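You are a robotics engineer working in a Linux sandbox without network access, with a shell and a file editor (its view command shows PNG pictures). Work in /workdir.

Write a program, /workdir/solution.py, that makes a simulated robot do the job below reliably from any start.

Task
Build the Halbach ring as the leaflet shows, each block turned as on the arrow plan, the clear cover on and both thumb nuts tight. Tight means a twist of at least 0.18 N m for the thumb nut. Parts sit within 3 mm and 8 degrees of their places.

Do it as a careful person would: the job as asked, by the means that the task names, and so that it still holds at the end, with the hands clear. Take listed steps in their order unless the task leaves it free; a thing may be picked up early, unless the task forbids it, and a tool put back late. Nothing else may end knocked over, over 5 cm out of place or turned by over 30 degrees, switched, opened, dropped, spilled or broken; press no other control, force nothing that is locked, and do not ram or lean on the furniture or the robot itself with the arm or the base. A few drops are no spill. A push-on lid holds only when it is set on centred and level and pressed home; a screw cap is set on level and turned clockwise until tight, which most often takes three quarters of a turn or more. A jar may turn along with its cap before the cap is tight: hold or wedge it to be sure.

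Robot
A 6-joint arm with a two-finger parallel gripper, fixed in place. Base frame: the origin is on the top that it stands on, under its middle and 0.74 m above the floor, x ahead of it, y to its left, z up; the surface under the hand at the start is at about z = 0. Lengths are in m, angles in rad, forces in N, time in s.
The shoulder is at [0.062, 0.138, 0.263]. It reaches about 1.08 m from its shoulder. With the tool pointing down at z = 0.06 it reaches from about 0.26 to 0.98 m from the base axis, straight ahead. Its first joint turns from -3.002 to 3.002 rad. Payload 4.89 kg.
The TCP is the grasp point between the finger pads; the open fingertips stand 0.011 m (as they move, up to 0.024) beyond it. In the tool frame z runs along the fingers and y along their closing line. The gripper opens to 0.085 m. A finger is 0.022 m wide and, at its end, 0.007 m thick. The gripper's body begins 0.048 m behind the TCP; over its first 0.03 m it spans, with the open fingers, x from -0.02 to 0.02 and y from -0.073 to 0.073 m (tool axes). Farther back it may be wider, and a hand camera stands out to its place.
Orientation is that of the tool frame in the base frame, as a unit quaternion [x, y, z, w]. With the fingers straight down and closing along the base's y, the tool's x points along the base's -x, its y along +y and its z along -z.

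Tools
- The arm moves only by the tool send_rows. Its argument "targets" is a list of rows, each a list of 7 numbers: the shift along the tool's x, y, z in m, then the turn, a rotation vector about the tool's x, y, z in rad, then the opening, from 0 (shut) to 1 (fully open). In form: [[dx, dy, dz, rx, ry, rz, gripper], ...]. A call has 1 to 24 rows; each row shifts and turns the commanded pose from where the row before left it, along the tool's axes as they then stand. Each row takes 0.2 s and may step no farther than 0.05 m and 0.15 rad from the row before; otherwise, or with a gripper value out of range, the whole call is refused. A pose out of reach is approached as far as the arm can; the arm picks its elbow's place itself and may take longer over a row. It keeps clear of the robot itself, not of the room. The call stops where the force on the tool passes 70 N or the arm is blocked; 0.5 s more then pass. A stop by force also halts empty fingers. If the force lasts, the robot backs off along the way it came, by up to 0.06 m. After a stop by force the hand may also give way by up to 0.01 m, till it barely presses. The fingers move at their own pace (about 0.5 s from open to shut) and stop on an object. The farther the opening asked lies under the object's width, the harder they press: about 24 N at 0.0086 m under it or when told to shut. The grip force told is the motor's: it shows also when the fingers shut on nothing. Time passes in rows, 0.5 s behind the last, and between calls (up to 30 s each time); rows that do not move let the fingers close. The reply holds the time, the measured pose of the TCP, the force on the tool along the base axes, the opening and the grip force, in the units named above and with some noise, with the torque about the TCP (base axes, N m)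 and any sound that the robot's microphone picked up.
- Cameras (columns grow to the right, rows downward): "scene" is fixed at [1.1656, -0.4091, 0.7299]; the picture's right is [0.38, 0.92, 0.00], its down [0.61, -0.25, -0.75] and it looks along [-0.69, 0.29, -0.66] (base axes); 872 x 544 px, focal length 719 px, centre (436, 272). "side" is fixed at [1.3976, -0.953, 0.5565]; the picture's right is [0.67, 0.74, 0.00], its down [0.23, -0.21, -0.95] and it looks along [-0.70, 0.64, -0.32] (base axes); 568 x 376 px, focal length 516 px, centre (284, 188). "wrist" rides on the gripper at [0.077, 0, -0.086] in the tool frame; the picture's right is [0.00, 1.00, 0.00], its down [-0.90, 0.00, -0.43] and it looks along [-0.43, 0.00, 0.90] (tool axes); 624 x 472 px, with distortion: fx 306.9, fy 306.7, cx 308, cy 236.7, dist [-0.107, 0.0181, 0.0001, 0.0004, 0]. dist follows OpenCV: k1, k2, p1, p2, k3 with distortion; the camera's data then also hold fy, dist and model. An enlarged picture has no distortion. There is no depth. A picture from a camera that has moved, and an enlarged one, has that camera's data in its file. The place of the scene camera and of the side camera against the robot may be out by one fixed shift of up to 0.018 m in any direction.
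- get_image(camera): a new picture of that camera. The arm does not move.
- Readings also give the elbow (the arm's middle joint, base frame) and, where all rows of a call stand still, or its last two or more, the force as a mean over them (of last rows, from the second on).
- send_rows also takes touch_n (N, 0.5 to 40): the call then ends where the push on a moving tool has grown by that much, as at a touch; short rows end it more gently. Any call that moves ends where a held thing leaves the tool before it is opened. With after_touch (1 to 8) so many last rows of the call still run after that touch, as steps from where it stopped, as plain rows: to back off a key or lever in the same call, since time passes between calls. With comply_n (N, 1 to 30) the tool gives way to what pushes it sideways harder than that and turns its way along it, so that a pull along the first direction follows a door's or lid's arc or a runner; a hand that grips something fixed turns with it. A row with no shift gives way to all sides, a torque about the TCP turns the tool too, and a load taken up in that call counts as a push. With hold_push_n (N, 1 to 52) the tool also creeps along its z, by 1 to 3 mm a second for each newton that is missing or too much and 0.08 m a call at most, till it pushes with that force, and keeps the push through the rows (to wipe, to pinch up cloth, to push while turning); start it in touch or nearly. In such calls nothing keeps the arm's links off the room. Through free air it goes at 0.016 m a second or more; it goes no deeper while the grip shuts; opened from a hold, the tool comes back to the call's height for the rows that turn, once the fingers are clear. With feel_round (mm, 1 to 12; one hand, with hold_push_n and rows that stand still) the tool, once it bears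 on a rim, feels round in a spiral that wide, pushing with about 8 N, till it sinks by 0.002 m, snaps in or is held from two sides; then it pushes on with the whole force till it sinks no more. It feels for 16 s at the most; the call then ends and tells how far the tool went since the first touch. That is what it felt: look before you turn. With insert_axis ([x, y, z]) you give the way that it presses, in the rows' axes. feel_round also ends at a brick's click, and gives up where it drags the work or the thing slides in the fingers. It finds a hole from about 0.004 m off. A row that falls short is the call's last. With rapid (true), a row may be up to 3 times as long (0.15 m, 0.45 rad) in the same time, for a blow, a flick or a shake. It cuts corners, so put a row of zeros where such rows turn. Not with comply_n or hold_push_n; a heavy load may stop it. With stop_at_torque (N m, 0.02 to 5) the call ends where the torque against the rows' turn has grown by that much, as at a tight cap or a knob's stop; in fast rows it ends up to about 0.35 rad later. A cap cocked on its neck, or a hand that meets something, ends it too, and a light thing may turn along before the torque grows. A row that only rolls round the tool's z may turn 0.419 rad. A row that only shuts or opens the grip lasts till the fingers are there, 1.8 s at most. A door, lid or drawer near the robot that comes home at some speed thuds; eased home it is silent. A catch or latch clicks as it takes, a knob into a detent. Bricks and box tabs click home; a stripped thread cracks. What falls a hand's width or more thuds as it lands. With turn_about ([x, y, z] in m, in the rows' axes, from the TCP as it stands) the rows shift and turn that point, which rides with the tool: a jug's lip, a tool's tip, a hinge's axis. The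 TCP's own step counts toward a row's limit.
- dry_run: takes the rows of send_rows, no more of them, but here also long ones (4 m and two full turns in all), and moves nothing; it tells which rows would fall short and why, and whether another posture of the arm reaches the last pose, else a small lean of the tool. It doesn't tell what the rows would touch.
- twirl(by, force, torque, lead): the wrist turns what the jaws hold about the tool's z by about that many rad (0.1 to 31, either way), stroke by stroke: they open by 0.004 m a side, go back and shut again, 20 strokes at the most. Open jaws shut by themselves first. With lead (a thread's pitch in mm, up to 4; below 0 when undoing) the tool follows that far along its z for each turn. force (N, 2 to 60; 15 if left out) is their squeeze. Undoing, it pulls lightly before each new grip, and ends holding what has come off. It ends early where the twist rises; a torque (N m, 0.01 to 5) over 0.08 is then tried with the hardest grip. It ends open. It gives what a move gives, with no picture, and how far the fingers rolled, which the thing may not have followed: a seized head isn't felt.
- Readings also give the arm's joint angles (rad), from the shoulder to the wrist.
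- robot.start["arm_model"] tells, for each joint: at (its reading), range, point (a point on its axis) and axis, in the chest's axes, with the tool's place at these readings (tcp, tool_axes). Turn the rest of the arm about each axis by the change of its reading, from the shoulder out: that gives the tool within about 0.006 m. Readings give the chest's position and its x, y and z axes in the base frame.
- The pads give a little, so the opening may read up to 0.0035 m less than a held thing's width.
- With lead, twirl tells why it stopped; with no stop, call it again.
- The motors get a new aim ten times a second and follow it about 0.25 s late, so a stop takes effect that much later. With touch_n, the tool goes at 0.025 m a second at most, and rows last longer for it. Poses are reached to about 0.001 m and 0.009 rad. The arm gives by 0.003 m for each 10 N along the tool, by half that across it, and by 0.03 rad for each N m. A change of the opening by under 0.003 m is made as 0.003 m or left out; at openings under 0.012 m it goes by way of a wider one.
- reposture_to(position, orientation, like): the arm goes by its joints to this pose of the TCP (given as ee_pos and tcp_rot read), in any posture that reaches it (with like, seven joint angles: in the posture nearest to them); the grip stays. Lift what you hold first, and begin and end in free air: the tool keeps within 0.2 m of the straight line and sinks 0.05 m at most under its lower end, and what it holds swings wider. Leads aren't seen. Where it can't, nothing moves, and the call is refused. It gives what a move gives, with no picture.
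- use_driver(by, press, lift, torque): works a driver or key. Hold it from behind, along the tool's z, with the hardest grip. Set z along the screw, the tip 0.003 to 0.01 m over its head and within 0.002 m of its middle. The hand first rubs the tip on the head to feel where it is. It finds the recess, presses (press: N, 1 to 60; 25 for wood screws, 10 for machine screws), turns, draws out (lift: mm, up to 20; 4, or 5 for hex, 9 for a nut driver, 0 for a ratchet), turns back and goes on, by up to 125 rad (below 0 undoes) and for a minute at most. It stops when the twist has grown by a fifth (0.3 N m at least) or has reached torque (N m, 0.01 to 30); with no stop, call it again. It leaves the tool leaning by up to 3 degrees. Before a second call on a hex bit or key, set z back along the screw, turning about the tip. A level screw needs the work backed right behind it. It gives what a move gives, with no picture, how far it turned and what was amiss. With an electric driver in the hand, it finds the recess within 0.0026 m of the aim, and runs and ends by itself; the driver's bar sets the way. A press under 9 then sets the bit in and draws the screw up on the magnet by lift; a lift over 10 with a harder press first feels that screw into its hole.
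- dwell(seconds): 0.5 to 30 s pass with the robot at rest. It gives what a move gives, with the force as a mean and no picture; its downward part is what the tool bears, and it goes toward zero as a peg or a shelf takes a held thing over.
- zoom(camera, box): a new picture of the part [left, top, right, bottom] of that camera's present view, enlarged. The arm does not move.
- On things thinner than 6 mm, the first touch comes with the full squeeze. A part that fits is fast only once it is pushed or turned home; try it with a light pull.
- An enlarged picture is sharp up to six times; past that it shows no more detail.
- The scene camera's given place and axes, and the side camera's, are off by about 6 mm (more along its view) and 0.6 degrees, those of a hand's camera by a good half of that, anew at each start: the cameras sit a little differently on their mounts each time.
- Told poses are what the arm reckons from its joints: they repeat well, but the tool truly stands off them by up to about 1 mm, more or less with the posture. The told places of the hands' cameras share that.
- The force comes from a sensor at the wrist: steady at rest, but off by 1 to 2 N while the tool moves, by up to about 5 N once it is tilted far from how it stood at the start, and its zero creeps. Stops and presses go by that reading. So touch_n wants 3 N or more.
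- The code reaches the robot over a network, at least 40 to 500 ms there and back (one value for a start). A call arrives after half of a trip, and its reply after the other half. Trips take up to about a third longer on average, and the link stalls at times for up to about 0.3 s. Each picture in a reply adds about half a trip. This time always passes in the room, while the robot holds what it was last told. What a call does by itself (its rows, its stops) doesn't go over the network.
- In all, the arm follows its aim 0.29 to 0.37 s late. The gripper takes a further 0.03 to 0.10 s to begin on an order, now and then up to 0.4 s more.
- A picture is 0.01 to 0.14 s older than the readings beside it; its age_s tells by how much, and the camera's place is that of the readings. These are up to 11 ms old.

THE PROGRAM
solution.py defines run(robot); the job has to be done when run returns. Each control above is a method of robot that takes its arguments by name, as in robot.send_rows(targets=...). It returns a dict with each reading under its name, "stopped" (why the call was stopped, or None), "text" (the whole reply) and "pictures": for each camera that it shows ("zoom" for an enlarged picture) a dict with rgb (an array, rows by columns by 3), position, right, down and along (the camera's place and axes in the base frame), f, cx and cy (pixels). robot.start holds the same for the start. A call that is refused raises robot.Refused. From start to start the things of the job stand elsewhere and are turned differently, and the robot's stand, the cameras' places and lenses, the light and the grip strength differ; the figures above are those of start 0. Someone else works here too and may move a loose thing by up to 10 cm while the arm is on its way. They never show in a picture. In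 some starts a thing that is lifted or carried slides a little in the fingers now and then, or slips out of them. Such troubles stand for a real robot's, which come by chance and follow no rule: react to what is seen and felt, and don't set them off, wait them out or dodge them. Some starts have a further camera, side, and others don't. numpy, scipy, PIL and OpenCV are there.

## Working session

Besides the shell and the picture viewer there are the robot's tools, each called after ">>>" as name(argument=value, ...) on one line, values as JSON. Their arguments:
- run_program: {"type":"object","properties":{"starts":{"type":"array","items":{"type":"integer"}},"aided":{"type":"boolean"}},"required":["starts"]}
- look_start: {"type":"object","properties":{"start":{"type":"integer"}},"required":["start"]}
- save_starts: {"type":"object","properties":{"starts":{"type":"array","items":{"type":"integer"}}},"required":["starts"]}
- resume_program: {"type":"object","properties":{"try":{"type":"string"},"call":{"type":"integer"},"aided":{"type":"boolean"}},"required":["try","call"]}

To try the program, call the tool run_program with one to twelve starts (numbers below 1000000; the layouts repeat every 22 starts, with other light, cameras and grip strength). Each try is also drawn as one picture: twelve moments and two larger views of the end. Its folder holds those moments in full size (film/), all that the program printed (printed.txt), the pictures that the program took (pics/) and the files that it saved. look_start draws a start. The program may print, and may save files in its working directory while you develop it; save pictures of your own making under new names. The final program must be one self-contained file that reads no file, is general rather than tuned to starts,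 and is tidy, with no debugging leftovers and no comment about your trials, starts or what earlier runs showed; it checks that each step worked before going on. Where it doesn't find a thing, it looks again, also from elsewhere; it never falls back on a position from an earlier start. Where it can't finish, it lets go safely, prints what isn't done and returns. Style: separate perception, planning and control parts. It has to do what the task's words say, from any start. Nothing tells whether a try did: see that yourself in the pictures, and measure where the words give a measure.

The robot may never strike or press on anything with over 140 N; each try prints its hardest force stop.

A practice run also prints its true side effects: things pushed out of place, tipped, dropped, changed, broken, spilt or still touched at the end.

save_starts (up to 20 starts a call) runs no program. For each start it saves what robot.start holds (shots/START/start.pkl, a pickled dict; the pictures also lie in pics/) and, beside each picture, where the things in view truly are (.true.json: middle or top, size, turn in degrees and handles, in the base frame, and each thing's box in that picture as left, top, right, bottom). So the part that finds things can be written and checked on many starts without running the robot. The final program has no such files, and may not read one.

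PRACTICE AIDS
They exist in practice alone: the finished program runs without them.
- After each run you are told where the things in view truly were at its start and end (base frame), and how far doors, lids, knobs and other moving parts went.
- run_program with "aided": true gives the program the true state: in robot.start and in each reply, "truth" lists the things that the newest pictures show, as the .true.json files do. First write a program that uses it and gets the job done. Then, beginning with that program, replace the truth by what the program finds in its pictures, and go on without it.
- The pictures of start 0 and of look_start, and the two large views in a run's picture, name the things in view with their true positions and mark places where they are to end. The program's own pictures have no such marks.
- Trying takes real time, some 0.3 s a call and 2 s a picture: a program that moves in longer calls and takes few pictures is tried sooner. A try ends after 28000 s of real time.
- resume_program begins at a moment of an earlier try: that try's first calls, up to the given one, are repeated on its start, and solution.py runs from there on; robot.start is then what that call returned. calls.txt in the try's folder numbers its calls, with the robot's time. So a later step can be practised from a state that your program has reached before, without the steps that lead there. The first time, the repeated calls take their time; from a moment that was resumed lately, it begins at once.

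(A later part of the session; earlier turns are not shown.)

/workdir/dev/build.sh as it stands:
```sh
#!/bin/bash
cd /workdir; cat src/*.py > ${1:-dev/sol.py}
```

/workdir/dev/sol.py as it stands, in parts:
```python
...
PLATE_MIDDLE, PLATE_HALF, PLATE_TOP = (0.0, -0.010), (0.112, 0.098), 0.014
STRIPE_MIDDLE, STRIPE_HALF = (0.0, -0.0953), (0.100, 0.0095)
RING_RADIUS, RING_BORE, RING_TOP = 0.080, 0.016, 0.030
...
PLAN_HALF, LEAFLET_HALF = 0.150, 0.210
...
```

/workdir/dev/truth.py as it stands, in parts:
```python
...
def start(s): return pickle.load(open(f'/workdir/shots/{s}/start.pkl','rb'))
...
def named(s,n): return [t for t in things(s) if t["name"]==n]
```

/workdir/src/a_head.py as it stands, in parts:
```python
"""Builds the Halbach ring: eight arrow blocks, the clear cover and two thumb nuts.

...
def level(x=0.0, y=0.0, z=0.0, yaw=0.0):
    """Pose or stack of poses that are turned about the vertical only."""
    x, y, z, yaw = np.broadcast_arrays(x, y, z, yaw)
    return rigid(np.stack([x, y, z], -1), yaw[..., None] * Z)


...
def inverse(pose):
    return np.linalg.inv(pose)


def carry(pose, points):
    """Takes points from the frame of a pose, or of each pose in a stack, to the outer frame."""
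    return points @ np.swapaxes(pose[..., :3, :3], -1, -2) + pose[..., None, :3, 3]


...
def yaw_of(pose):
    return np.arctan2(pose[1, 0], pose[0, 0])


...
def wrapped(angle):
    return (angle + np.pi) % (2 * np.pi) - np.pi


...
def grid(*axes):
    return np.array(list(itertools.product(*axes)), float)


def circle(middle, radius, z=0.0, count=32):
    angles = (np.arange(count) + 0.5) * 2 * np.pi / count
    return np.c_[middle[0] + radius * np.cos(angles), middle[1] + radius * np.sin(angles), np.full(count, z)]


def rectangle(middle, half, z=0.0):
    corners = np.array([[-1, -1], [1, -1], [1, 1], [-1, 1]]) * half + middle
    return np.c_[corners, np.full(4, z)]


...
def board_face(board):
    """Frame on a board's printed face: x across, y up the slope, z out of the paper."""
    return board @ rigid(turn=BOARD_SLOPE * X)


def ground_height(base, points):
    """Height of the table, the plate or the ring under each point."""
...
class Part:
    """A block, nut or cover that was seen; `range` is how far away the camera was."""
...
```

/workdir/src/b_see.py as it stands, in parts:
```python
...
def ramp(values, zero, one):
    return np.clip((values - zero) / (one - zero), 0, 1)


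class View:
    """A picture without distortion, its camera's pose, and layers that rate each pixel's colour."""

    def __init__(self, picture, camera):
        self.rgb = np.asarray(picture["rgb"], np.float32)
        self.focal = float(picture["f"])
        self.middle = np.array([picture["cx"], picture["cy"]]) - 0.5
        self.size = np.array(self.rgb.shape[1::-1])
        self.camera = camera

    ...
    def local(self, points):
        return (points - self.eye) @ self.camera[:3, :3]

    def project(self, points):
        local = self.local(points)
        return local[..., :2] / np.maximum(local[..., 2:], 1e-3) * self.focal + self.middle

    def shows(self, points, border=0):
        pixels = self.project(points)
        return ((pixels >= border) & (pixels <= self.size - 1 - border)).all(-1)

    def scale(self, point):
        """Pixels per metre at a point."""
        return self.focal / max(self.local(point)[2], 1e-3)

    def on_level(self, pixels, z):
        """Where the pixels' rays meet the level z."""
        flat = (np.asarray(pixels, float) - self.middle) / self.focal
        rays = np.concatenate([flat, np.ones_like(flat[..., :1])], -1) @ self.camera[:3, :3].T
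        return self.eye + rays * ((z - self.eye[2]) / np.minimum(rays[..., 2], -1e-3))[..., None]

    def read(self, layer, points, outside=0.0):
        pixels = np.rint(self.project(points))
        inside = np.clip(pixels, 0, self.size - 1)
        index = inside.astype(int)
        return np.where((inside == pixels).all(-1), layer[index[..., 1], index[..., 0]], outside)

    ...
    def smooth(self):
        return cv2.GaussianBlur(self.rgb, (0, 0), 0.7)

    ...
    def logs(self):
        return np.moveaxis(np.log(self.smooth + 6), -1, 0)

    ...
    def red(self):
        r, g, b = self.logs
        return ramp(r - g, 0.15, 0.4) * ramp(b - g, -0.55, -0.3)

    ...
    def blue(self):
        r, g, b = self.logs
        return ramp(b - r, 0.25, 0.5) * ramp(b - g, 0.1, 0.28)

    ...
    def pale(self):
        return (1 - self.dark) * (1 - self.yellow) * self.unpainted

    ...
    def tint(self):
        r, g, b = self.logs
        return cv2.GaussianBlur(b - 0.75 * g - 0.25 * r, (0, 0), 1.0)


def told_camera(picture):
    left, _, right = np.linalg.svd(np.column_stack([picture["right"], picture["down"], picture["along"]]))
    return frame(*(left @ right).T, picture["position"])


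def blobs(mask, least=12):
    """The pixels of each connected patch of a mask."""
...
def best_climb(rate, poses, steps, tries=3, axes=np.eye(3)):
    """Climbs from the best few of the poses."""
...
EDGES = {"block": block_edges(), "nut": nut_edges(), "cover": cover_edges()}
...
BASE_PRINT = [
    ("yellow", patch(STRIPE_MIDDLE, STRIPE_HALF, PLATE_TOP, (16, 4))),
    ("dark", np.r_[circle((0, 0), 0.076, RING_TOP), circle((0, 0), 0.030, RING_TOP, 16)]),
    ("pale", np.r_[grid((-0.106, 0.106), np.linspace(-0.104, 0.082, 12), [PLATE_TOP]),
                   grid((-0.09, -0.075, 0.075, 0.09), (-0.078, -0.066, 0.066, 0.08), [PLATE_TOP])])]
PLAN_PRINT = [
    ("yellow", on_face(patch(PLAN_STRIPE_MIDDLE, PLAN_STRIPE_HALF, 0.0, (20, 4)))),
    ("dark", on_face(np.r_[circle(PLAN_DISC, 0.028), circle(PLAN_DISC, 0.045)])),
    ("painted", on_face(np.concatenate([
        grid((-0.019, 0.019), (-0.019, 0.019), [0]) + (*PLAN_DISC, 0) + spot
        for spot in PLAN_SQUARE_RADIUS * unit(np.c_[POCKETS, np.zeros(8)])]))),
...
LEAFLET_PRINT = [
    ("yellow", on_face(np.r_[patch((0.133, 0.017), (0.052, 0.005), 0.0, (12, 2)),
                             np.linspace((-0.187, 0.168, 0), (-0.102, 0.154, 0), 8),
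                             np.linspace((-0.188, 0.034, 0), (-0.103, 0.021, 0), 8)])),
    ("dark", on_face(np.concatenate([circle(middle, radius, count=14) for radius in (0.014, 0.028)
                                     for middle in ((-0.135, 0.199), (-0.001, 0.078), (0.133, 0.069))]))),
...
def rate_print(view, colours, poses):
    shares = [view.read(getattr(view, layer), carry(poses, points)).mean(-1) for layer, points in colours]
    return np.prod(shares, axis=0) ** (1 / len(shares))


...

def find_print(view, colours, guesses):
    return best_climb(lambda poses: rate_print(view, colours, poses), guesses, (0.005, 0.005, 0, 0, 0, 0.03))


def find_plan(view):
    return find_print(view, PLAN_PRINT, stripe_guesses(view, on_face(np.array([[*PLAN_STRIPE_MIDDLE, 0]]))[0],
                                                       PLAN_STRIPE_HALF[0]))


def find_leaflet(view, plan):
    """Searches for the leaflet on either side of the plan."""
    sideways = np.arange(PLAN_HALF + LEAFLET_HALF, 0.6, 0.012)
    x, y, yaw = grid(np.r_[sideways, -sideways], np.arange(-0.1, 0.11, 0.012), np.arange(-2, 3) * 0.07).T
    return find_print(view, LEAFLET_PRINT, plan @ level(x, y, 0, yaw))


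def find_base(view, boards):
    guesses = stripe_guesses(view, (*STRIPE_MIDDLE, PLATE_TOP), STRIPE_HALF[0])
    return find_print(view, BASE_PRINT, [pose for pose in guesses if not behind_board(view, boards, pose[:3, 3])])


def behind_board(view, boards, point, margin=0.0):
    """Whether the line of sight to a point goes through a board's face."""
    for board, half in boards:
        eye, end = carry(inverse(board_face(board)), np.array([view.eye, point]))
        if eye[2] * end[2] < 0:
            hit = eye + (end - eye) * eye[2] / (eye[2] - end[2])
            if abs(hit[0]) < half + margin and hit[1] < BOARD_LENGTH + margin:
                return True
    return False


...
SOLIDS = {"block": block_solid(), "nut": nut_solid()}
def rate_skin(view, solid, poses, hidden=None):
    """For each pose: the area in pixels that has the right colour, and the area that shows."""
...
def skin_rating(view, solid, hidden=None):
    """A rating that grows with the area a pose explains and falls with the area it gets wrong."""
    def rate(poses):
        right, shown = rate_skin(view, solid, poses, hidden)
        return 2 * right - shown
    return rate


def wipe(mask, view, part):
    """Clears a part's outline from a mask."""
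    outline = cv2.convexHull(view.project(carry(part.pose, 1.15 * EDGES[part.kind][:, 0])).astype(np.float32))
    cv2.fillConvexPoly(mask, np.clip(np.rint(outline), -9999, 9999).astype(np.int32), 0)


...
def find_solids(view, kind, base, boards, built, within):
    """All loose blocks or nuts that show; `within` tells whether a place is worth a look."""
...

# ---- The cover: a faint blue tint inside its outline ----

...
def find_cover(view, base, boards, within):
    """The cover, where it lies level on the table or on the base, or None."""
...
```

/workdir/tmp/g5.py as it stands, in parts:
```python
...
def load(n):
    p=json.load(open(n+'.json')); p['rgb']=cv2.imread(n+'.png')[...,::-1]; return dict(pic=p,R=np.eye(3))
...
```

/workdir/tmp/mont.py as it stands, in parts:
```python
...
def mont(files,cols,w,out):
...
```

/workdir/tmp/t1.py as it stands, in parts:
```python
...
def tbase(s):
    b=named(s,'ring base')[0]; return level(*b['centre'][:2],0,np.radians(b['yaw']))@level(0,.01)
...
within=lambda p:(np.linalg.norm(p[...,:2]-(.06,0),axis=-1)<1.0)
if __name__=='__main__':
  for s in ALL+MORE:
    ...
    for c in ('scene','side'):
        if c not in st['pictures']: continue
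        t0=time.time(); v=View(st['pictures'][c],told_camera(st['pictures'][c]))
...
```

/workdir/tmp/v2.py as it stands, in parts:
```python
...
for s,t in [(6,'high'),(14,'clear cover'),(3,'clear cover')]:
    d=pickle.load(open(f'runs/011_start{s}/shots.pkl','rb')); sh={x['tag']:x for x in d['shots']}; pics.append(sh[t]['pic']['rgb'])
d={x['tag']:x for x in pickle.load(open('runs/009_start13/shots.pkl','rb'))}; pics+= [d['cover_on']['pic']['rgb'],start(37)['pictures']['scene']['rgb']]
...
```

```bash
cd /workdir && cat > tmp/t2.py <<'E'
import sys,time,pickle; sys.path[:0]=['dev','tmp']
from t1 import *
NAMES={'block':'arrow block','nut':'thumb nut','cover':'clear cover'}
def report(v,s,boards,base,shift=np.zeros(2),tol=.03):
    out=''
    for kind in NAMES:
        t0=time.time()
        if kind=='cover': f=find_cover(v,base,boards,within); f=[f] if f else []
        else: f=find_solids(v,kind,base,boards,[],within)
        tr=[t for t in named(s,NAMES[kind]) if v.shows(np.array(t['centre']))]; ok=0; fp=[]; es=[0]; ys=[0]; lying=0
        for p in f:
            d=[np.linalg.norm(p.pose[:2,3]-shift-t['centre'][:2]) for t in tr]
            if d and min(d)<tol:
                ok+=1; es.append(min(d)*1000); t=tr[int(np.argmin(d))]
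                if p.pose[2,2]<.9 or p.pose[2,3]>.02: lying+=1
                elif kind=='block': ys.append(abs(np.degrees(wrapped(yaw_of(p.pose)-np.radians(t['yaw']+90)))))
                elif kind=='cover': ys.append(abs(np.degrees(wrapped(2*(yaw_of(p.pose)-np.radians(t['yaw'])))/2)))
            else: fp.append(np.round(p.pose[:3,3],2).tolist())
        out+=' | %s %d/%d e%.0f y%.0f%s%s %.1fs'%(kind[0],ok,len(tr),max(es),max(ys),' ly%d'%lying if lying else '',' FP%s'%fp if fp else '',time.time()-t0)
    return out
def setup(v):
    rp,plan=find_plan(v); boards=[]
    if rp>.6:
        rl,leaf=find_leaflet(v,plan); boards=[(plan,.15),(leaf,.21)]
    return boards,find_base(v,boards)[1]
if __name__=='__main__':
  for s in ALL+MORE[:8]:
    st=start(s); v=View(st['pictures']['scene'],told_camera(st['pictures']['scene'])); boards,base=setup(v)
    print(s,report(v,s,boards,base,(base-tbase(s))[:2,3]))
  for s in [0,2,3,6,14,16]:
    d=pickle.load(open(f'runs/011_start{s}/shots.pkl','rb')); st=start(s); v=View(st['pictures']['scene'],told_camera(st['pictures']['scene'])); boards,base=setup(v)
    for x in d['shots']:
        if x['tag'] in('base1','base2'): continue
        v=View(x['pic'],told_camera(x['pic'])); print(s,x['tag'],report(v,s,boards,tbase(s)))
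E
python tmp/t2.py
```

```text
0  | b 8/8 e20 y12 ly1 2.4s | n 2/2 e10 y0 FP[[0.56, -0.14, 0.01]] 0.3s | c 1/1 e6 y2 0.2s
1  | b 8/8 e6 y3 2.1s | n 1/2 e3 y0 ly1 FP[[0.3, 0.45, 0.01]] 0.2s | c 1/1 e6 y3 0.1s
2  | b 8/8 e5 y22 2.3s | n 2/2 e2 y0 FP[[0.18, -0.58, 0.01]] 0.3s | c 1/1 e3 y1 0.1s
3  | b 8/8 e8 y6 2.4s | n 2/2 e6 y0 ly2 0.4s | c 1/1 e5 y2 0.2s
4  | b 8/8 e11 y7 3.3s | n 1/2 e6 y0 ly1 FP[[0.52, 0.22, 0.01]] 0.4s | c 0/1 e0 y0 0.2s
5  | b 8/8 e6 y7 FP[[-0.35, -0.2, 0.02], [-0.42, -0.21, 0.02], [-0.45, -0.21, 0.02]] 4.5s | n 2/2 e5 y0 0.4s | c 1/1 e9 y1 0.2s
6  | b 8/8 e4 y7 2.4s | n 2/2 e8 y0 ly1 FP[[0.56, -0.23, 0.01]] 0.4s | c 1/1 e0 y0 0.1s
7  | b 8/8 e3 y5 FP[[-0.3, -0.14, 0.02], [-0.34, -0.14, 0.02], [-0.3, -0.14, 0.02]] 2.8s | n 1/2 e4 y0 ly1 FP[[0.55, -0.1, 0.03]] 0.3s | c 1/1 e1 y1 0.1s
8  | b 8/8 e11 y7 2.4s | n 2/2 e19 y0 0.7s | c 1/1 e13 y3 0.2s
9  | b 8/8 e12 y3 2.8s | n 2/2 e9 y0 ly1 0.4s | c 1/1 e8 y1 0.2s
10  | b 8/8 e4 y5 3.0s | n 2/2 e4 y0 ly1 0.4s | c 1/1 e1 y0 0.3s
11  | b 8/8 e7 y5 3.5s | n 2/2 e21 y0 ly1 0.4s | c 1/1 e5 y1 0.2s
13  | b 8/8 e8 y11 3.0s | n 2/2 e4 y0 0.4s | c 1/1 e1 y0 0.2s
14  | b 8/8 e4 y21 2.9s | n 2/2 e6 y0 0.3s | c 1/1 e4 y1 0.2s
15  | b 8/8 e8 y7 1.9s | n 2/2 e4 y0 0.2s | c 1/1 e3 y0 0.1s
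16  | b 3/8 e4 y49 2.1s | n 2/2 e7 y0 ly1 FP[[0.42, 0.09, 0.01]] 0.3s | c 1/1 e6 y1 0.2s
17  | b 8/8 e11 y7 1.9s | n 2/2 e6 y0 ly1 FP[[0.54, -0.19, 0.01]] 0.2s | c 1/1 e2 y0 0.2s
18  | b 8/8 e8 y6 FP[[-0.48, -0.05, 0.02], [-0.44, -0.04, 0.02], [-0.48, -0.05, 0.02]] 3.0s | n 1/2 e4 y0 0.4s | c 1/1 e4 y2 0.2s
19  | b 8/8 e5 y8 FP[[-0.18, -0.45, 0.02]] 3.7s | n 2/2 e3 y0 FP[[0.42, 0.17, 0.01]] 0.4s | c 1/1 e4 y0 0.2s
22  | b 8/8 e6 y19 3.1s | n 2/2 e7 y0 0.3s | c 1/1 e4 y1 0.2s
23  | b 1/8 e3 y28 2.9s | n 2/2 e3 y0 0.4s | c 1/1 e2 y0 0.2s
24  | b 7/8 e3 y16 2.9s | n 2/2 e1 y0 FP[[0.19, -0.59, 0.03], [0.19, -0.54, 0.03], [0.19, -0.49, 0.03]] 0.4s | c 1/1 e1 y0 0.2s
25  | b 8/8 e3 y6 2.9s | n 2/2 e6 y0 ly1 0.3s | c 1/1 e5 y0 0.2s
26  | b 8/8 e7 y10 3.2s | n 1/2 e2 y0 0.7s | c 0/1 e0 y0 0.1s
27  | b 8/8 e17 y6 FP[[-0.45, -0.24, 0.02]] 2.6s | n 2/2 e7 y0 FP[[0.56, -0.23, 0.02]] 0.3s | c 0/1 e0 y0 0.1s
28  | b 8/8 e9 y7 2.1s | n 2/2 e17 y0 FP[[0.53, -0.24, 0.01]] 0.4s | c 1/1 e17 y0 0.1s
29  | b 8/8 e8 y12 1.9s | n 2/2 e9 y0 ly2 0.2s | c 1/1 e6 y1 0.1s
0 high  | b 4/5 e6 y6 1.1s | n 2/2 e6 y0 ly2 FP[[0.35, 0.12, 0.01], [0.38, 0.12, 0.01], [0.39, 0.12, 0.01], [0.42, -0.15, 0.01]] 0.3s | c 1/1 e2 y0 0.1s
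0 base0  | b 0/1 e0 y0 0.0s | n 1/1 e6 y0 FP[[0.41, -0.15, 0.01]] 0.2s | c 0/0 e0 y0 0.1s
0 arrow block  | b 1/1 e4 y2 0.3s | n 0/0 e0 y0 0.0s | c 0/0 e0 y0 0.0s
0 thumb nut  | b 1/1 e4 y0 0.3s | n 1/1 e4 y0 0.1s | c 0/0 e0 y0 0.0s
0 clear cover  | b 0/0 e0 y0 0.0s | n 1/1 e3 y0 0.2s | c 1/1 e3 y0 0.1s
2 high  | b 3/3 e4 y5 0.9s | n 2/2 e4 y0 FP[[0.18, -0.42, 0.01], [0.19, -0.48, 0.04]] 0.3s | c 1/1 e5 y0 0.2s
2 base0  | b 0/0 e0 y0 0.0s | n 0/0 e0 y0 0.1s | c 0/0 e0 y0 0.1s
2 arrow block  | b 1/1 e4 y2 0.3s | n 0/0 e0 y0 0.0s | c 0/0 e0 y0 0.0s
2 thumb nut  | b 0/0 e0 y0 0.0s | n 1/1 e4 y0 0.1s | c 0/0 e0 y0 0.0s
3 high  | b 7/8 e8 y8 1.9s | n 0/0 e0 y0 FP[[0.48, 0.34, 0.01], [0.88, 0.21, 0.01]] 0.3s | c 0/0 e0 y0 0.1s
3 base0  | b 0/0 e0 y0 0.0s | n 0/0 e0 y0 FP[[0.55, 0.2, 0.01], [0.48, 0.34, 0.01]] 0.2s | c 0/0 e0 y0 0.1s
3 arrow block  | b 1/2 e4 y0 0.6s | n 0/0 e0 y0 0.0s | c 0/0 e0 y0 0.0s
3 thumb nut  | b 0/0 e0 y0 0.0s | n 1/1 e3 y0 0.1s | c 0/0 e0 y0 0.0s
3 clear cover  | b 0/0 e0 y0 0.0s | n 2/2 e7 y0 ly1 0.2s | c 1/1 e1 y3 0.1s
6 high  | b 1/8 e8 y0 1.9s | n 1/1 e9 y0 FP[[0.53, -0.38, 0.01], [0.55, -0.24, 0.01]] 0.2s | c 0/0 e0 y0 0.1s
6 base0  | b 0/1 e0 y0 1.2s | n 0/0 e0 y0 FP[[0.55, -0.23, 0.01]] 0.2s | c 0/0 e0 y0 0.1s
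6 arrow block  | b 1/1 e5 y1 0.3s | n 0/0 e0 y0 0.0s | c 0/0 e0 y0 0.0s
6 thumb nut  | b 0/0 e0 y0 0.0s | n 1/1 e4 y0 0.1s | c 0/0 e0 y0 0.0s
6 clear cover  | b 0/0 e0 y0 0.0s | n 1/1 e5 y0 ly1 0.0s | c 1/1 e7 y0 0.2s
14 high  | b 3/8 e9 y11 1.8s | n 1/1 e11 y0 0.0s | c 0/0 e0 y0 0.2s
14 base0  | b 1/2 e4 y6 0.6s | n 0/0 e0 y0 0.0s | c 0/0 e0 y0 0.1s
14 arrow block  | b 1/1 e5 y5 0.3s | n 0/0 e0 y0 0.0s | c 0/0 e0 y0 0.0s
14 thumb nut  | b 0/0 e0 y0 0.0s | n 1/1 e6 y0 0.1s | c 0/0 e0 y0 0.0s
14 clear cover  | b 2/2 e5 y8 0.6s | n 1/1 e7 y0 ly1 0.1s | c 1/1 e9 y5 0.2s
16 high  | b 3/8 e4 y8 1.6s | n 0/1 e0 y0 FP[[0.42, 0.09, 0.01]] 0.3s | c 0/0 e0 y0 0.2s
16 base0  | b 1/1 e3 y5 0.3s | n 0/0 e0 y0 0.0s | c 0/0 e0 y0 0.2s
16 arrow block  | b 1/1 e3 y1 0.3s | n 0/0 e0 y0 0.0s | c 0/0 e0 y0 0.0s
16 thumb nut  | b 0/0 e0 y0 0.0s | n 1/1 e3 y0 0.1s | c 0/0 e0 y0 0.0s
16 clear cover  | b 0/0 e0 y0 0.0s | n 1/1 e5 y0 FP[[0.41, 0.08, 0.03]] 0.5s | c 1/1 e2 y0 0.1s
```

```bash
cd /workdir && cat > tmp/v3.py <<'E'
import sys; sys.path[:0]=['dev','tmp']
from t2 import *; from mont import mont
ims=[]
def show(v,s,k=6):
    ts=[t for t in named(s,'arrow block') if v.shows(np.array(t['centre']),20)][:k]
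    for t in ts:
        u=v.project(np.array(t['centre'])).astype(int); sl=np.s_[u[1]-20:u[1]+20,u[0]-20:u[0]+20]
        a=v.rgb[sl][...,::-1]; b=np.dstack([v.blue[sl],0*v.blue[sl],v.red[sl]])*255
        ims.append(cv2.resize(np.vstack([a,b]).astype(np.uint8),None,fx=4,fy=4,interpolation=0))
for s in (6,14,16):
    x=pickle.load(open(f'runs/011_start{s}/shots.pkl','rb'))['shots'][0]; show(View(x['pic'],told_camera(x['pic'])),s,5)
st=start(16); show(View(st['pictures']['scene'],told_camera(st['pictures']['scene'])),16,5)
mont(ims,10,160,'tmp/m1.png')
for s in (6,14,3):
    x=[x for x in pickle.load(open(f'runs/011_start{s}/shots.pkl','rb'))['shots'] if x['tag']=='arrow block'][0]; v=View(x['pic'],told_camera(x['pic']))
    for m in (v.red>.2,v.blue>.2):
        c=v.rgb[m]; _,_,k=cv2.kmeans(c,3,None,(3,20,.1),2,2); print(s,k.round().tolist())
E
python tmp/v3.py
```

```text
6 [[87.0, 31.0, 26.0], [79.0, 52.0, 45.0], [104.0, 78.0, 71.0]]
6 [[46.0, 59.0, 76.0], [23.0, 33.0, 46.0], [30.0, 45.0, 79.0]]
14 [[156.0, 60.0, 49.0], [79.0, 49.0, 36.0], [106.0, 60.0, 46.0]]
14 [[56.0, 74.0, 99.0], [58.0, 80.0, 125.0], [55.0, 71.0, 89.0]]
3 [[56.0, 25.0, 21.0], [106.0, 48.0, 44.0], [75.0, 29.0, 24.0]]
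3 [[48.0, 71.0, 112.0], [43.0, 61.0, 82.0], [39.0, 63.0, 115.0]]
```

View /workdir/tmp/m1.png

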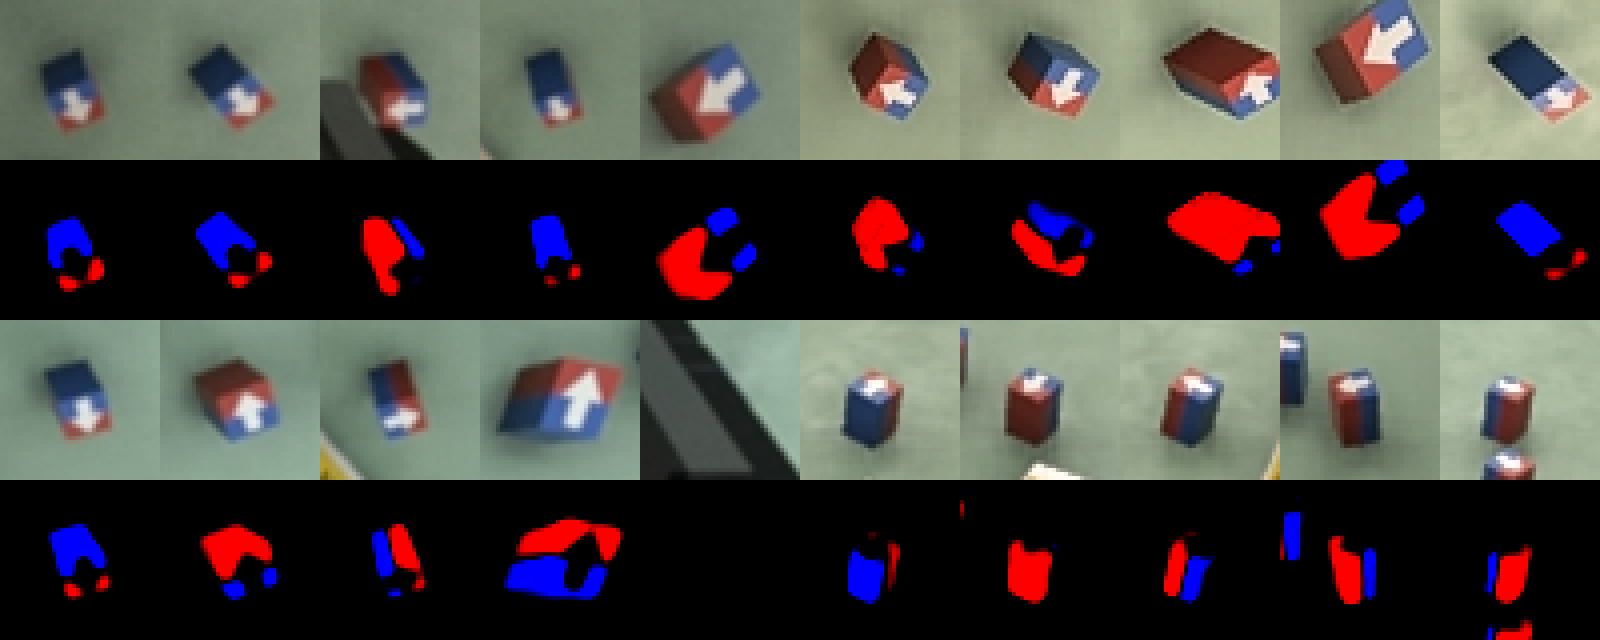

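```bash
cd /workdir && python - <<'E'
import re
p='src/b_see.py'; s=open(p).read()
s=s.replace('''    def __init__(self, picture, camera):
        self.rgb = np.asarray(picture["rgb"], np.float32)
''','''    def __init__(self, picture, camera, gains=1.0):
        self.picture = picture
        self.rgb = (np.asarray(picture["rgb"]) * gains).astype(np.float32)
''')
s=s.replace('''        return np.moveaxis(np.log(self.smooth + 6), -1, 0)''','''        return np.moveaxis(np.log(cv2.GaussianBlur(self.rgb, (0, 0), 0.5) + 6), -1, 0)''')
s=s.replace("return ramp(r - g, 0.15, 0.4) * ramp(b - g, -0.55, -0.3)","return ramp(r - g, 0.08, 0.22) * ramp(b - g, -0.4, -0.25)")
s=s.replace("return ramp(b - r, 0.25, 0.5) * ramp(b - g, 0.1, 0.28)","return ramp(b - r, 0.17, 0.32) * ramp(b - g, 0.07, 0.18)")
s=s.replace("(0, 0), 1.0)\n\n\ndef told","(0, 0), 1.2)\n\n\ndef told")
s=s.replace('''        return (1 - self.dark) * (1 - self.yellow) * self.unpainted''','''        return (1 - self.dark) * ramp(np.ptp(self.logs, axis=0), 0.55, 0.3)''')
s=s.replace('''def behind_board(''','''def grey_gains(view, base):
    """Colour gains under which the base's plate and ring come out grey."""
    points = carry(base, np.concatenate([points for layer, points in BASE_PRINT if layer != "yellow"]))
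    colours = np.stack([view.read(view.smooth[..., channel], points) for channel in range(3)], 1)
    colours = colours[(colours.min(1) > 25) & (colours.max(1) < 245)]
    return np.median(colours[:, 1:2] / colours, axis=0) if len(colours) > 10 else np.ones(3)


def behind_board(''')
s=s.replace('''def find_print(view, colours, guesses):
    return best_climb(lambda poses: rate_print(view, colours, poses), guesses, (0.005, 0.005, 0, 0, 0, 0.03))''','''def find_print(view, colours, guesses, tries=3):
    return best_climb(lambda poses: rate_print(view, colours, poses), guesses, (0.005, 0.005, 0, 0, 0, 0.03), tries)''')
s=s.replace('''    sideways = np.arange(PLAN_HALF + LEAFLET_HALF, 0.6, 0.012)
    x, y, yaw = grid(np.r_[sideways, -sideways], np.arange(-0.1, 0.11, 0.012), np.arange(-2, 3) * 0.07).T
    return find_print(view, LEAFLET_PRINT, plan @ level(x, y, 0, yaw))''','''    sideways = np.arange(PLAN_HALF + LEAFLET_HALF, 0.66, 0.014)
    x, y, yaw = grid(np.r_[sideways, -sideways], np.arange(-0.14, 0.15, 0.014), np.arange(-3, 4) * 0.08).T
    return find_print(view, LEAFLET_PRINT, plan @ level(x, y, 0, yaw), tries=12)''')
a=s.index('def wipe('); b=s.index('# ---- The cover')
s=s[:a]+'''def wipe(mask, view, points):
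    """Clears the outline of a set of points from a mask."""
    if (view.local(points)[:, 2] > 0.01).all():
        outline = cv2.convexHull(view.project(points).astype(np.float32))
        cv2.fillConvexPoly(mask, np.rint(outline).astype(np.int32), 0)


def outline_of(part):
    return carry(part.pose, 1.15 * EDGES[part.kind][:, 0])


def match_solid(view, kind, pixel, base):
    """The resting pose that explains the colours round a pixel best, and the share that it gets right."""
    solid = SOLIDS[kind]

    def buried(points):
        return points[..., 2] < ground_height(base, points) - 0.001

    def share_of(pose):
        right, shown = rate_skin(view, solid, pose, buried)
        return right / max(shown, 1e-6)

    rate = skin_rating(view, solid, buried)
    highest = ground_height(base, view.on_level(pixel, 0.03) + grid((-0.02, 0.02), (-0.02, 0.02), [0])).max()
    floors = [height for height in (0, PLATE_TOP, RING_TOP) if height <= highest]
    offsets = level(*grid((-0.004, 0, 0.004), (-0.004, 0, 0.004)).T)
    found = []
    for (index, rest), floor in itertools.product(enumerate(solid.rests), floors):
        spot = view.on_level(pixel, floor + rest[0, 2, 3])
        poses = (level(*spot[:2], floor) @ offsets[:, None] @ rest).reshape(-1, 4, 4)
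        rating, pose = best_climb(rate, poses, (0.002, 0.002, 0, 0, 0, 0.1 * (len(rest) > 1)), tries=1)
        found.append((rating * (1.0 if index == 0 else 0.85), pose))
        if kind == "block" and index == highest == 0 and share_of(pose) > 0.9:
            break
    pose = max(found, key=lambda match: match[0])[1]
    return pose, share_of(pose)


def find_solids(view, kind, base, boards, built, within):
    """All loose blocks or nuts that show; `within` tells whether a place is worth a look."""
    mask = (getattr(view, SOLIDS[kind].mask) > 0.5).astype(np.uint8)
    for part in built:
        if part.kind == kind:
            wipe(mask, view, outline_of(part))
    if kind == "nut" and base is not None:
        wipe(mask, view, carry(base, rectangle(STRIPE_MIDDLE, np.add(STRIPE_HALF, 0.003), PLATE_TOP)))
    parts = []
    for pixels in sorted(blobs(cv2.morphologyEx(mask, cv2.MORPH_CLOSE, np.ones((5, 5)))), key=len, reverse=True):
        spot = view.on_level(pixels.mean(0), 0.012)
        size = 0.02 * view.scale(spot)
        if not within(spot) or behind_board(view, boards, spot, 0.01) or len(pixels) > 12 * size ** 2:
            continue
        blob = np.zeros(mask.shape, np.float32)
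        blob[pixels[:, 1], pixels[:, 0]] = 1
        for _ in range(3):
            if (blob * mask).sum() < 0.35 * size ** 2:
                break
            pixel = cv2.minMaxLoc(cv2.GaussianBlur(blob * mask, (0, 0), 0.4 * size))[3]
            pose, share = match_solid(view, kind, pixel, base)
            part = Part(kind, pose, np.linalg.norm(pose[:3, 3] - view.eye))
            wipe(mask, view, outline_of(part))
            crowded = view.read(blob * mask, circle(pose[:2, 3], 0.024, pose[2, 3])).mean()
            if share > 0.62 and crowded < (0.1 if kind == "nut" else 0.5):
                parts.append(part)
    return parts


'''+s[b:]
open(p,'w').write(s)
p='tmp/t2.py'; s=open(p).read()
s=s.replace("    print(s,report(v,s,boards,base,","    v=View(v.picture,v.camera,grey_gains(v,base)); print(s,report(v,s,boards,base,")
s=s.replace("        v=View(x['pic'],told_camera(x['pic'])); print(s,x['tag'],report(v,s,boards,tbase(s)))","""        v=View(x['pic'],told_camera(x['pic']))
        if x['tag']=='high':
            base=find_base(v,boards)[1]; g=grey_gains(v,base); boards=[(find_print(v,P,[b],1)[1],h) for (b,h),P in zip(boards,(PLAN_PRINT,LEAFLET_PRINT))]
        v=View(v.picture,v.camera,g)
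        if x['tag']=='high' or s in(6,14): print(s,x['tag'],report(v,s,boards,base))""").replace("ALL+MORE[:8]","[0,4,5,14,16,23,24,27,36,37]")
open(p,'w').write(s)
E
dev/build.sh; python tmp/t2.py; cat > tmp/v4.py <<'E'
import sys; sys.path[:0]=['dev','tmp']
from t2 import *; from mont import mont
def line(im,v,P,c=(0,0,255)): cv2.polylines(im,[v.project(P).astype(np.int32)],True,c,1,cv2.LINE_AA)
if __name__=='__main__':
  ims=[]
  for s,c in ((4,'scene'),(26,'scene'),(25,'side'),(4,'side')):
    st=start(s); v=View(st['pictures'][c],told_camera(st['pictures'][c])); rp,plan=find_plan(v); rl,leaf=find_leaflet(v,plan); print(s,rl,(inverse(plan)@leaf)[:2,3]*100,np.degrees(yaw_of(inverse(plan)@leaf)))
    im=v.rgb[...,::-1].astype(np.uint8).copy()
    for b,h in((plan,.15),(leaf,.21)): line(im,v,carry(board_face(b),rectangle((0,.1515),(h,.1515))))
    ims.append(im)
  mont(ims,2,600,'tmp/m1.png')
E
python tmp/v4.py
```

```text
0  | b 8/8 e18 y5 1.9s | n 2/2 e11 y0 0.1s | c 1/1 e6 y2 0.3s
4  | b 8/8 e12 y6 1.0s | n 1/2 e3 y0 0.2s | c 0/1 e0 y0 0.2s
5  | b 8/8 e4 y4 FP[[-0.36, -0.19, 0.02], [-0.43, -0.21, 0.02], [-0.35, -0.19, 0.02], [-0.25, -0.2, 0.02]] 6.0s | n 2/2 e5 y0 0.1s | c 1/1 e10 y1 0.2s
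14  | b 8/8 e4 y8 2.1s | n 2/2 e5 y0 0.1s | c 1/1 e3 y1 0.2s
16  | b 8/8 e5 y12 2.7s | n 2/2 e7 y0 ly1 0.1s | c 1/1 e7 y0 0.2s
23  | b 8/8 e3 y15 FP[[-0.2, 0.07, 0.01], [-0.21, 0.11, 0.01]] 4.7s | n 2/2 e4 y0 0.2s | c 1/1 e2 y0 0.2s
24  | b 8/8 e2 y8 2.6s | n 2/2 e1 y0 0.1s | c 1/1 e0 y1 0.2s
27  | b 8/8 e18 y6 FP[[-0.45, -0.22, 0.02], [-0.45, -0.24, 0.02], [-0.44, -0.24, 0.02]] 2.2s | n 2/2 e5 y0 0.1s | c 0/1 e0 y0 0.2s
36  | b 8/8 e17 y5 1.0s | n 2/2 e14 y0 ly2 0.1s | c 1/1 e18 y3 0.2s
37  | b 8/8 e8 y6 1.0s | n 2/2 e2 y0 ly1 0.1s | c 1/1 e6 y2 0.2s
0 high  | b 5/5 e6 y2 1.1s | n 2/2 e5 y0 ly1 FP[[0.38, 0.12, 0.01], [0.39, 0.12, 0.01]] 0.2s | c 1/1 e2 y1 0.2s
2 high  | b 3/3 e4 y2 0.2s | n 2/2 e4 y0 0.1s | c 1/1 e6 y0 0.2s
3 high  | b 7/8 e10 y5 2.3s | n 0/0 e0 y0 0.0s | c 0/0 e0 y0 0.3s
6 high  | b 8/8 e8 y8 3.2s | n 1/1 e9 y0 0.1s | c 0/0 e0 y0 0.2s
6 base0  | b 1/1 e12 y0 ly1 FP[[0.6, -0.16, 0.01]] 1.6s | n 0/0 e0 y0 0.0s | c 0/0 e0 y0 0.2s
6 arrow block  | b 1/1 e5 y0 0.1s | n 0/0 e0 y0 0.0s | c 0/0 e0 y0 0.0s
6 thumb nut  | b 0/0 e0 y0 0.0s | n 1/1 e4 y0 0.1s | c 0/0 e0 y0 0.0s
6 clear cover  | b 0/0 e0 y0 0.0s | n 1/1 e5 y0 ly1 0.1s | c 1/1 e7 y0 0.2s
14 high  | b 7/8 e10 y6 2.0s | n 1/1 e11 y0 0.1s | c 0/0 e0 y0 0.2s
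14 base0  | b 2/2 e5 y3 ly1 0.5s | n 0/0 e0 y0 0.0s | c 0/0 e0 y0 0.2s
14 arrow block  | b 1/1 e5 y2 0.1s | n 0/0 e0 y0 0.0s | c 0/0 e0 y0 0.0s
14 thumb nut  | b 0/0 e0 y0 0.0s | n 1/1 e5 y0 0.1s | c 0/0 e0 y0 0.0s
14 clear cover  | b 2/2 e4 y1 0.5s | n 1/1 e7 y0 ly1 0.1s | c 1/1 e9 y5 0.2s
16 high  | b 6/8 e5 y4 2.5s | n 0/1 e0 y0 0.1s | c 0/0 e0 y0 0.3s
4 0.5396425 [56.9  0.9] 4.153944014698476
26 0.60456514 [51.7 18.9] 15.899578814880336
25 0.35113385 [47.1 -6.4] -14.610423775835983
4 0.37392247 [ 51.  -12.3] 23.634509049146466
```

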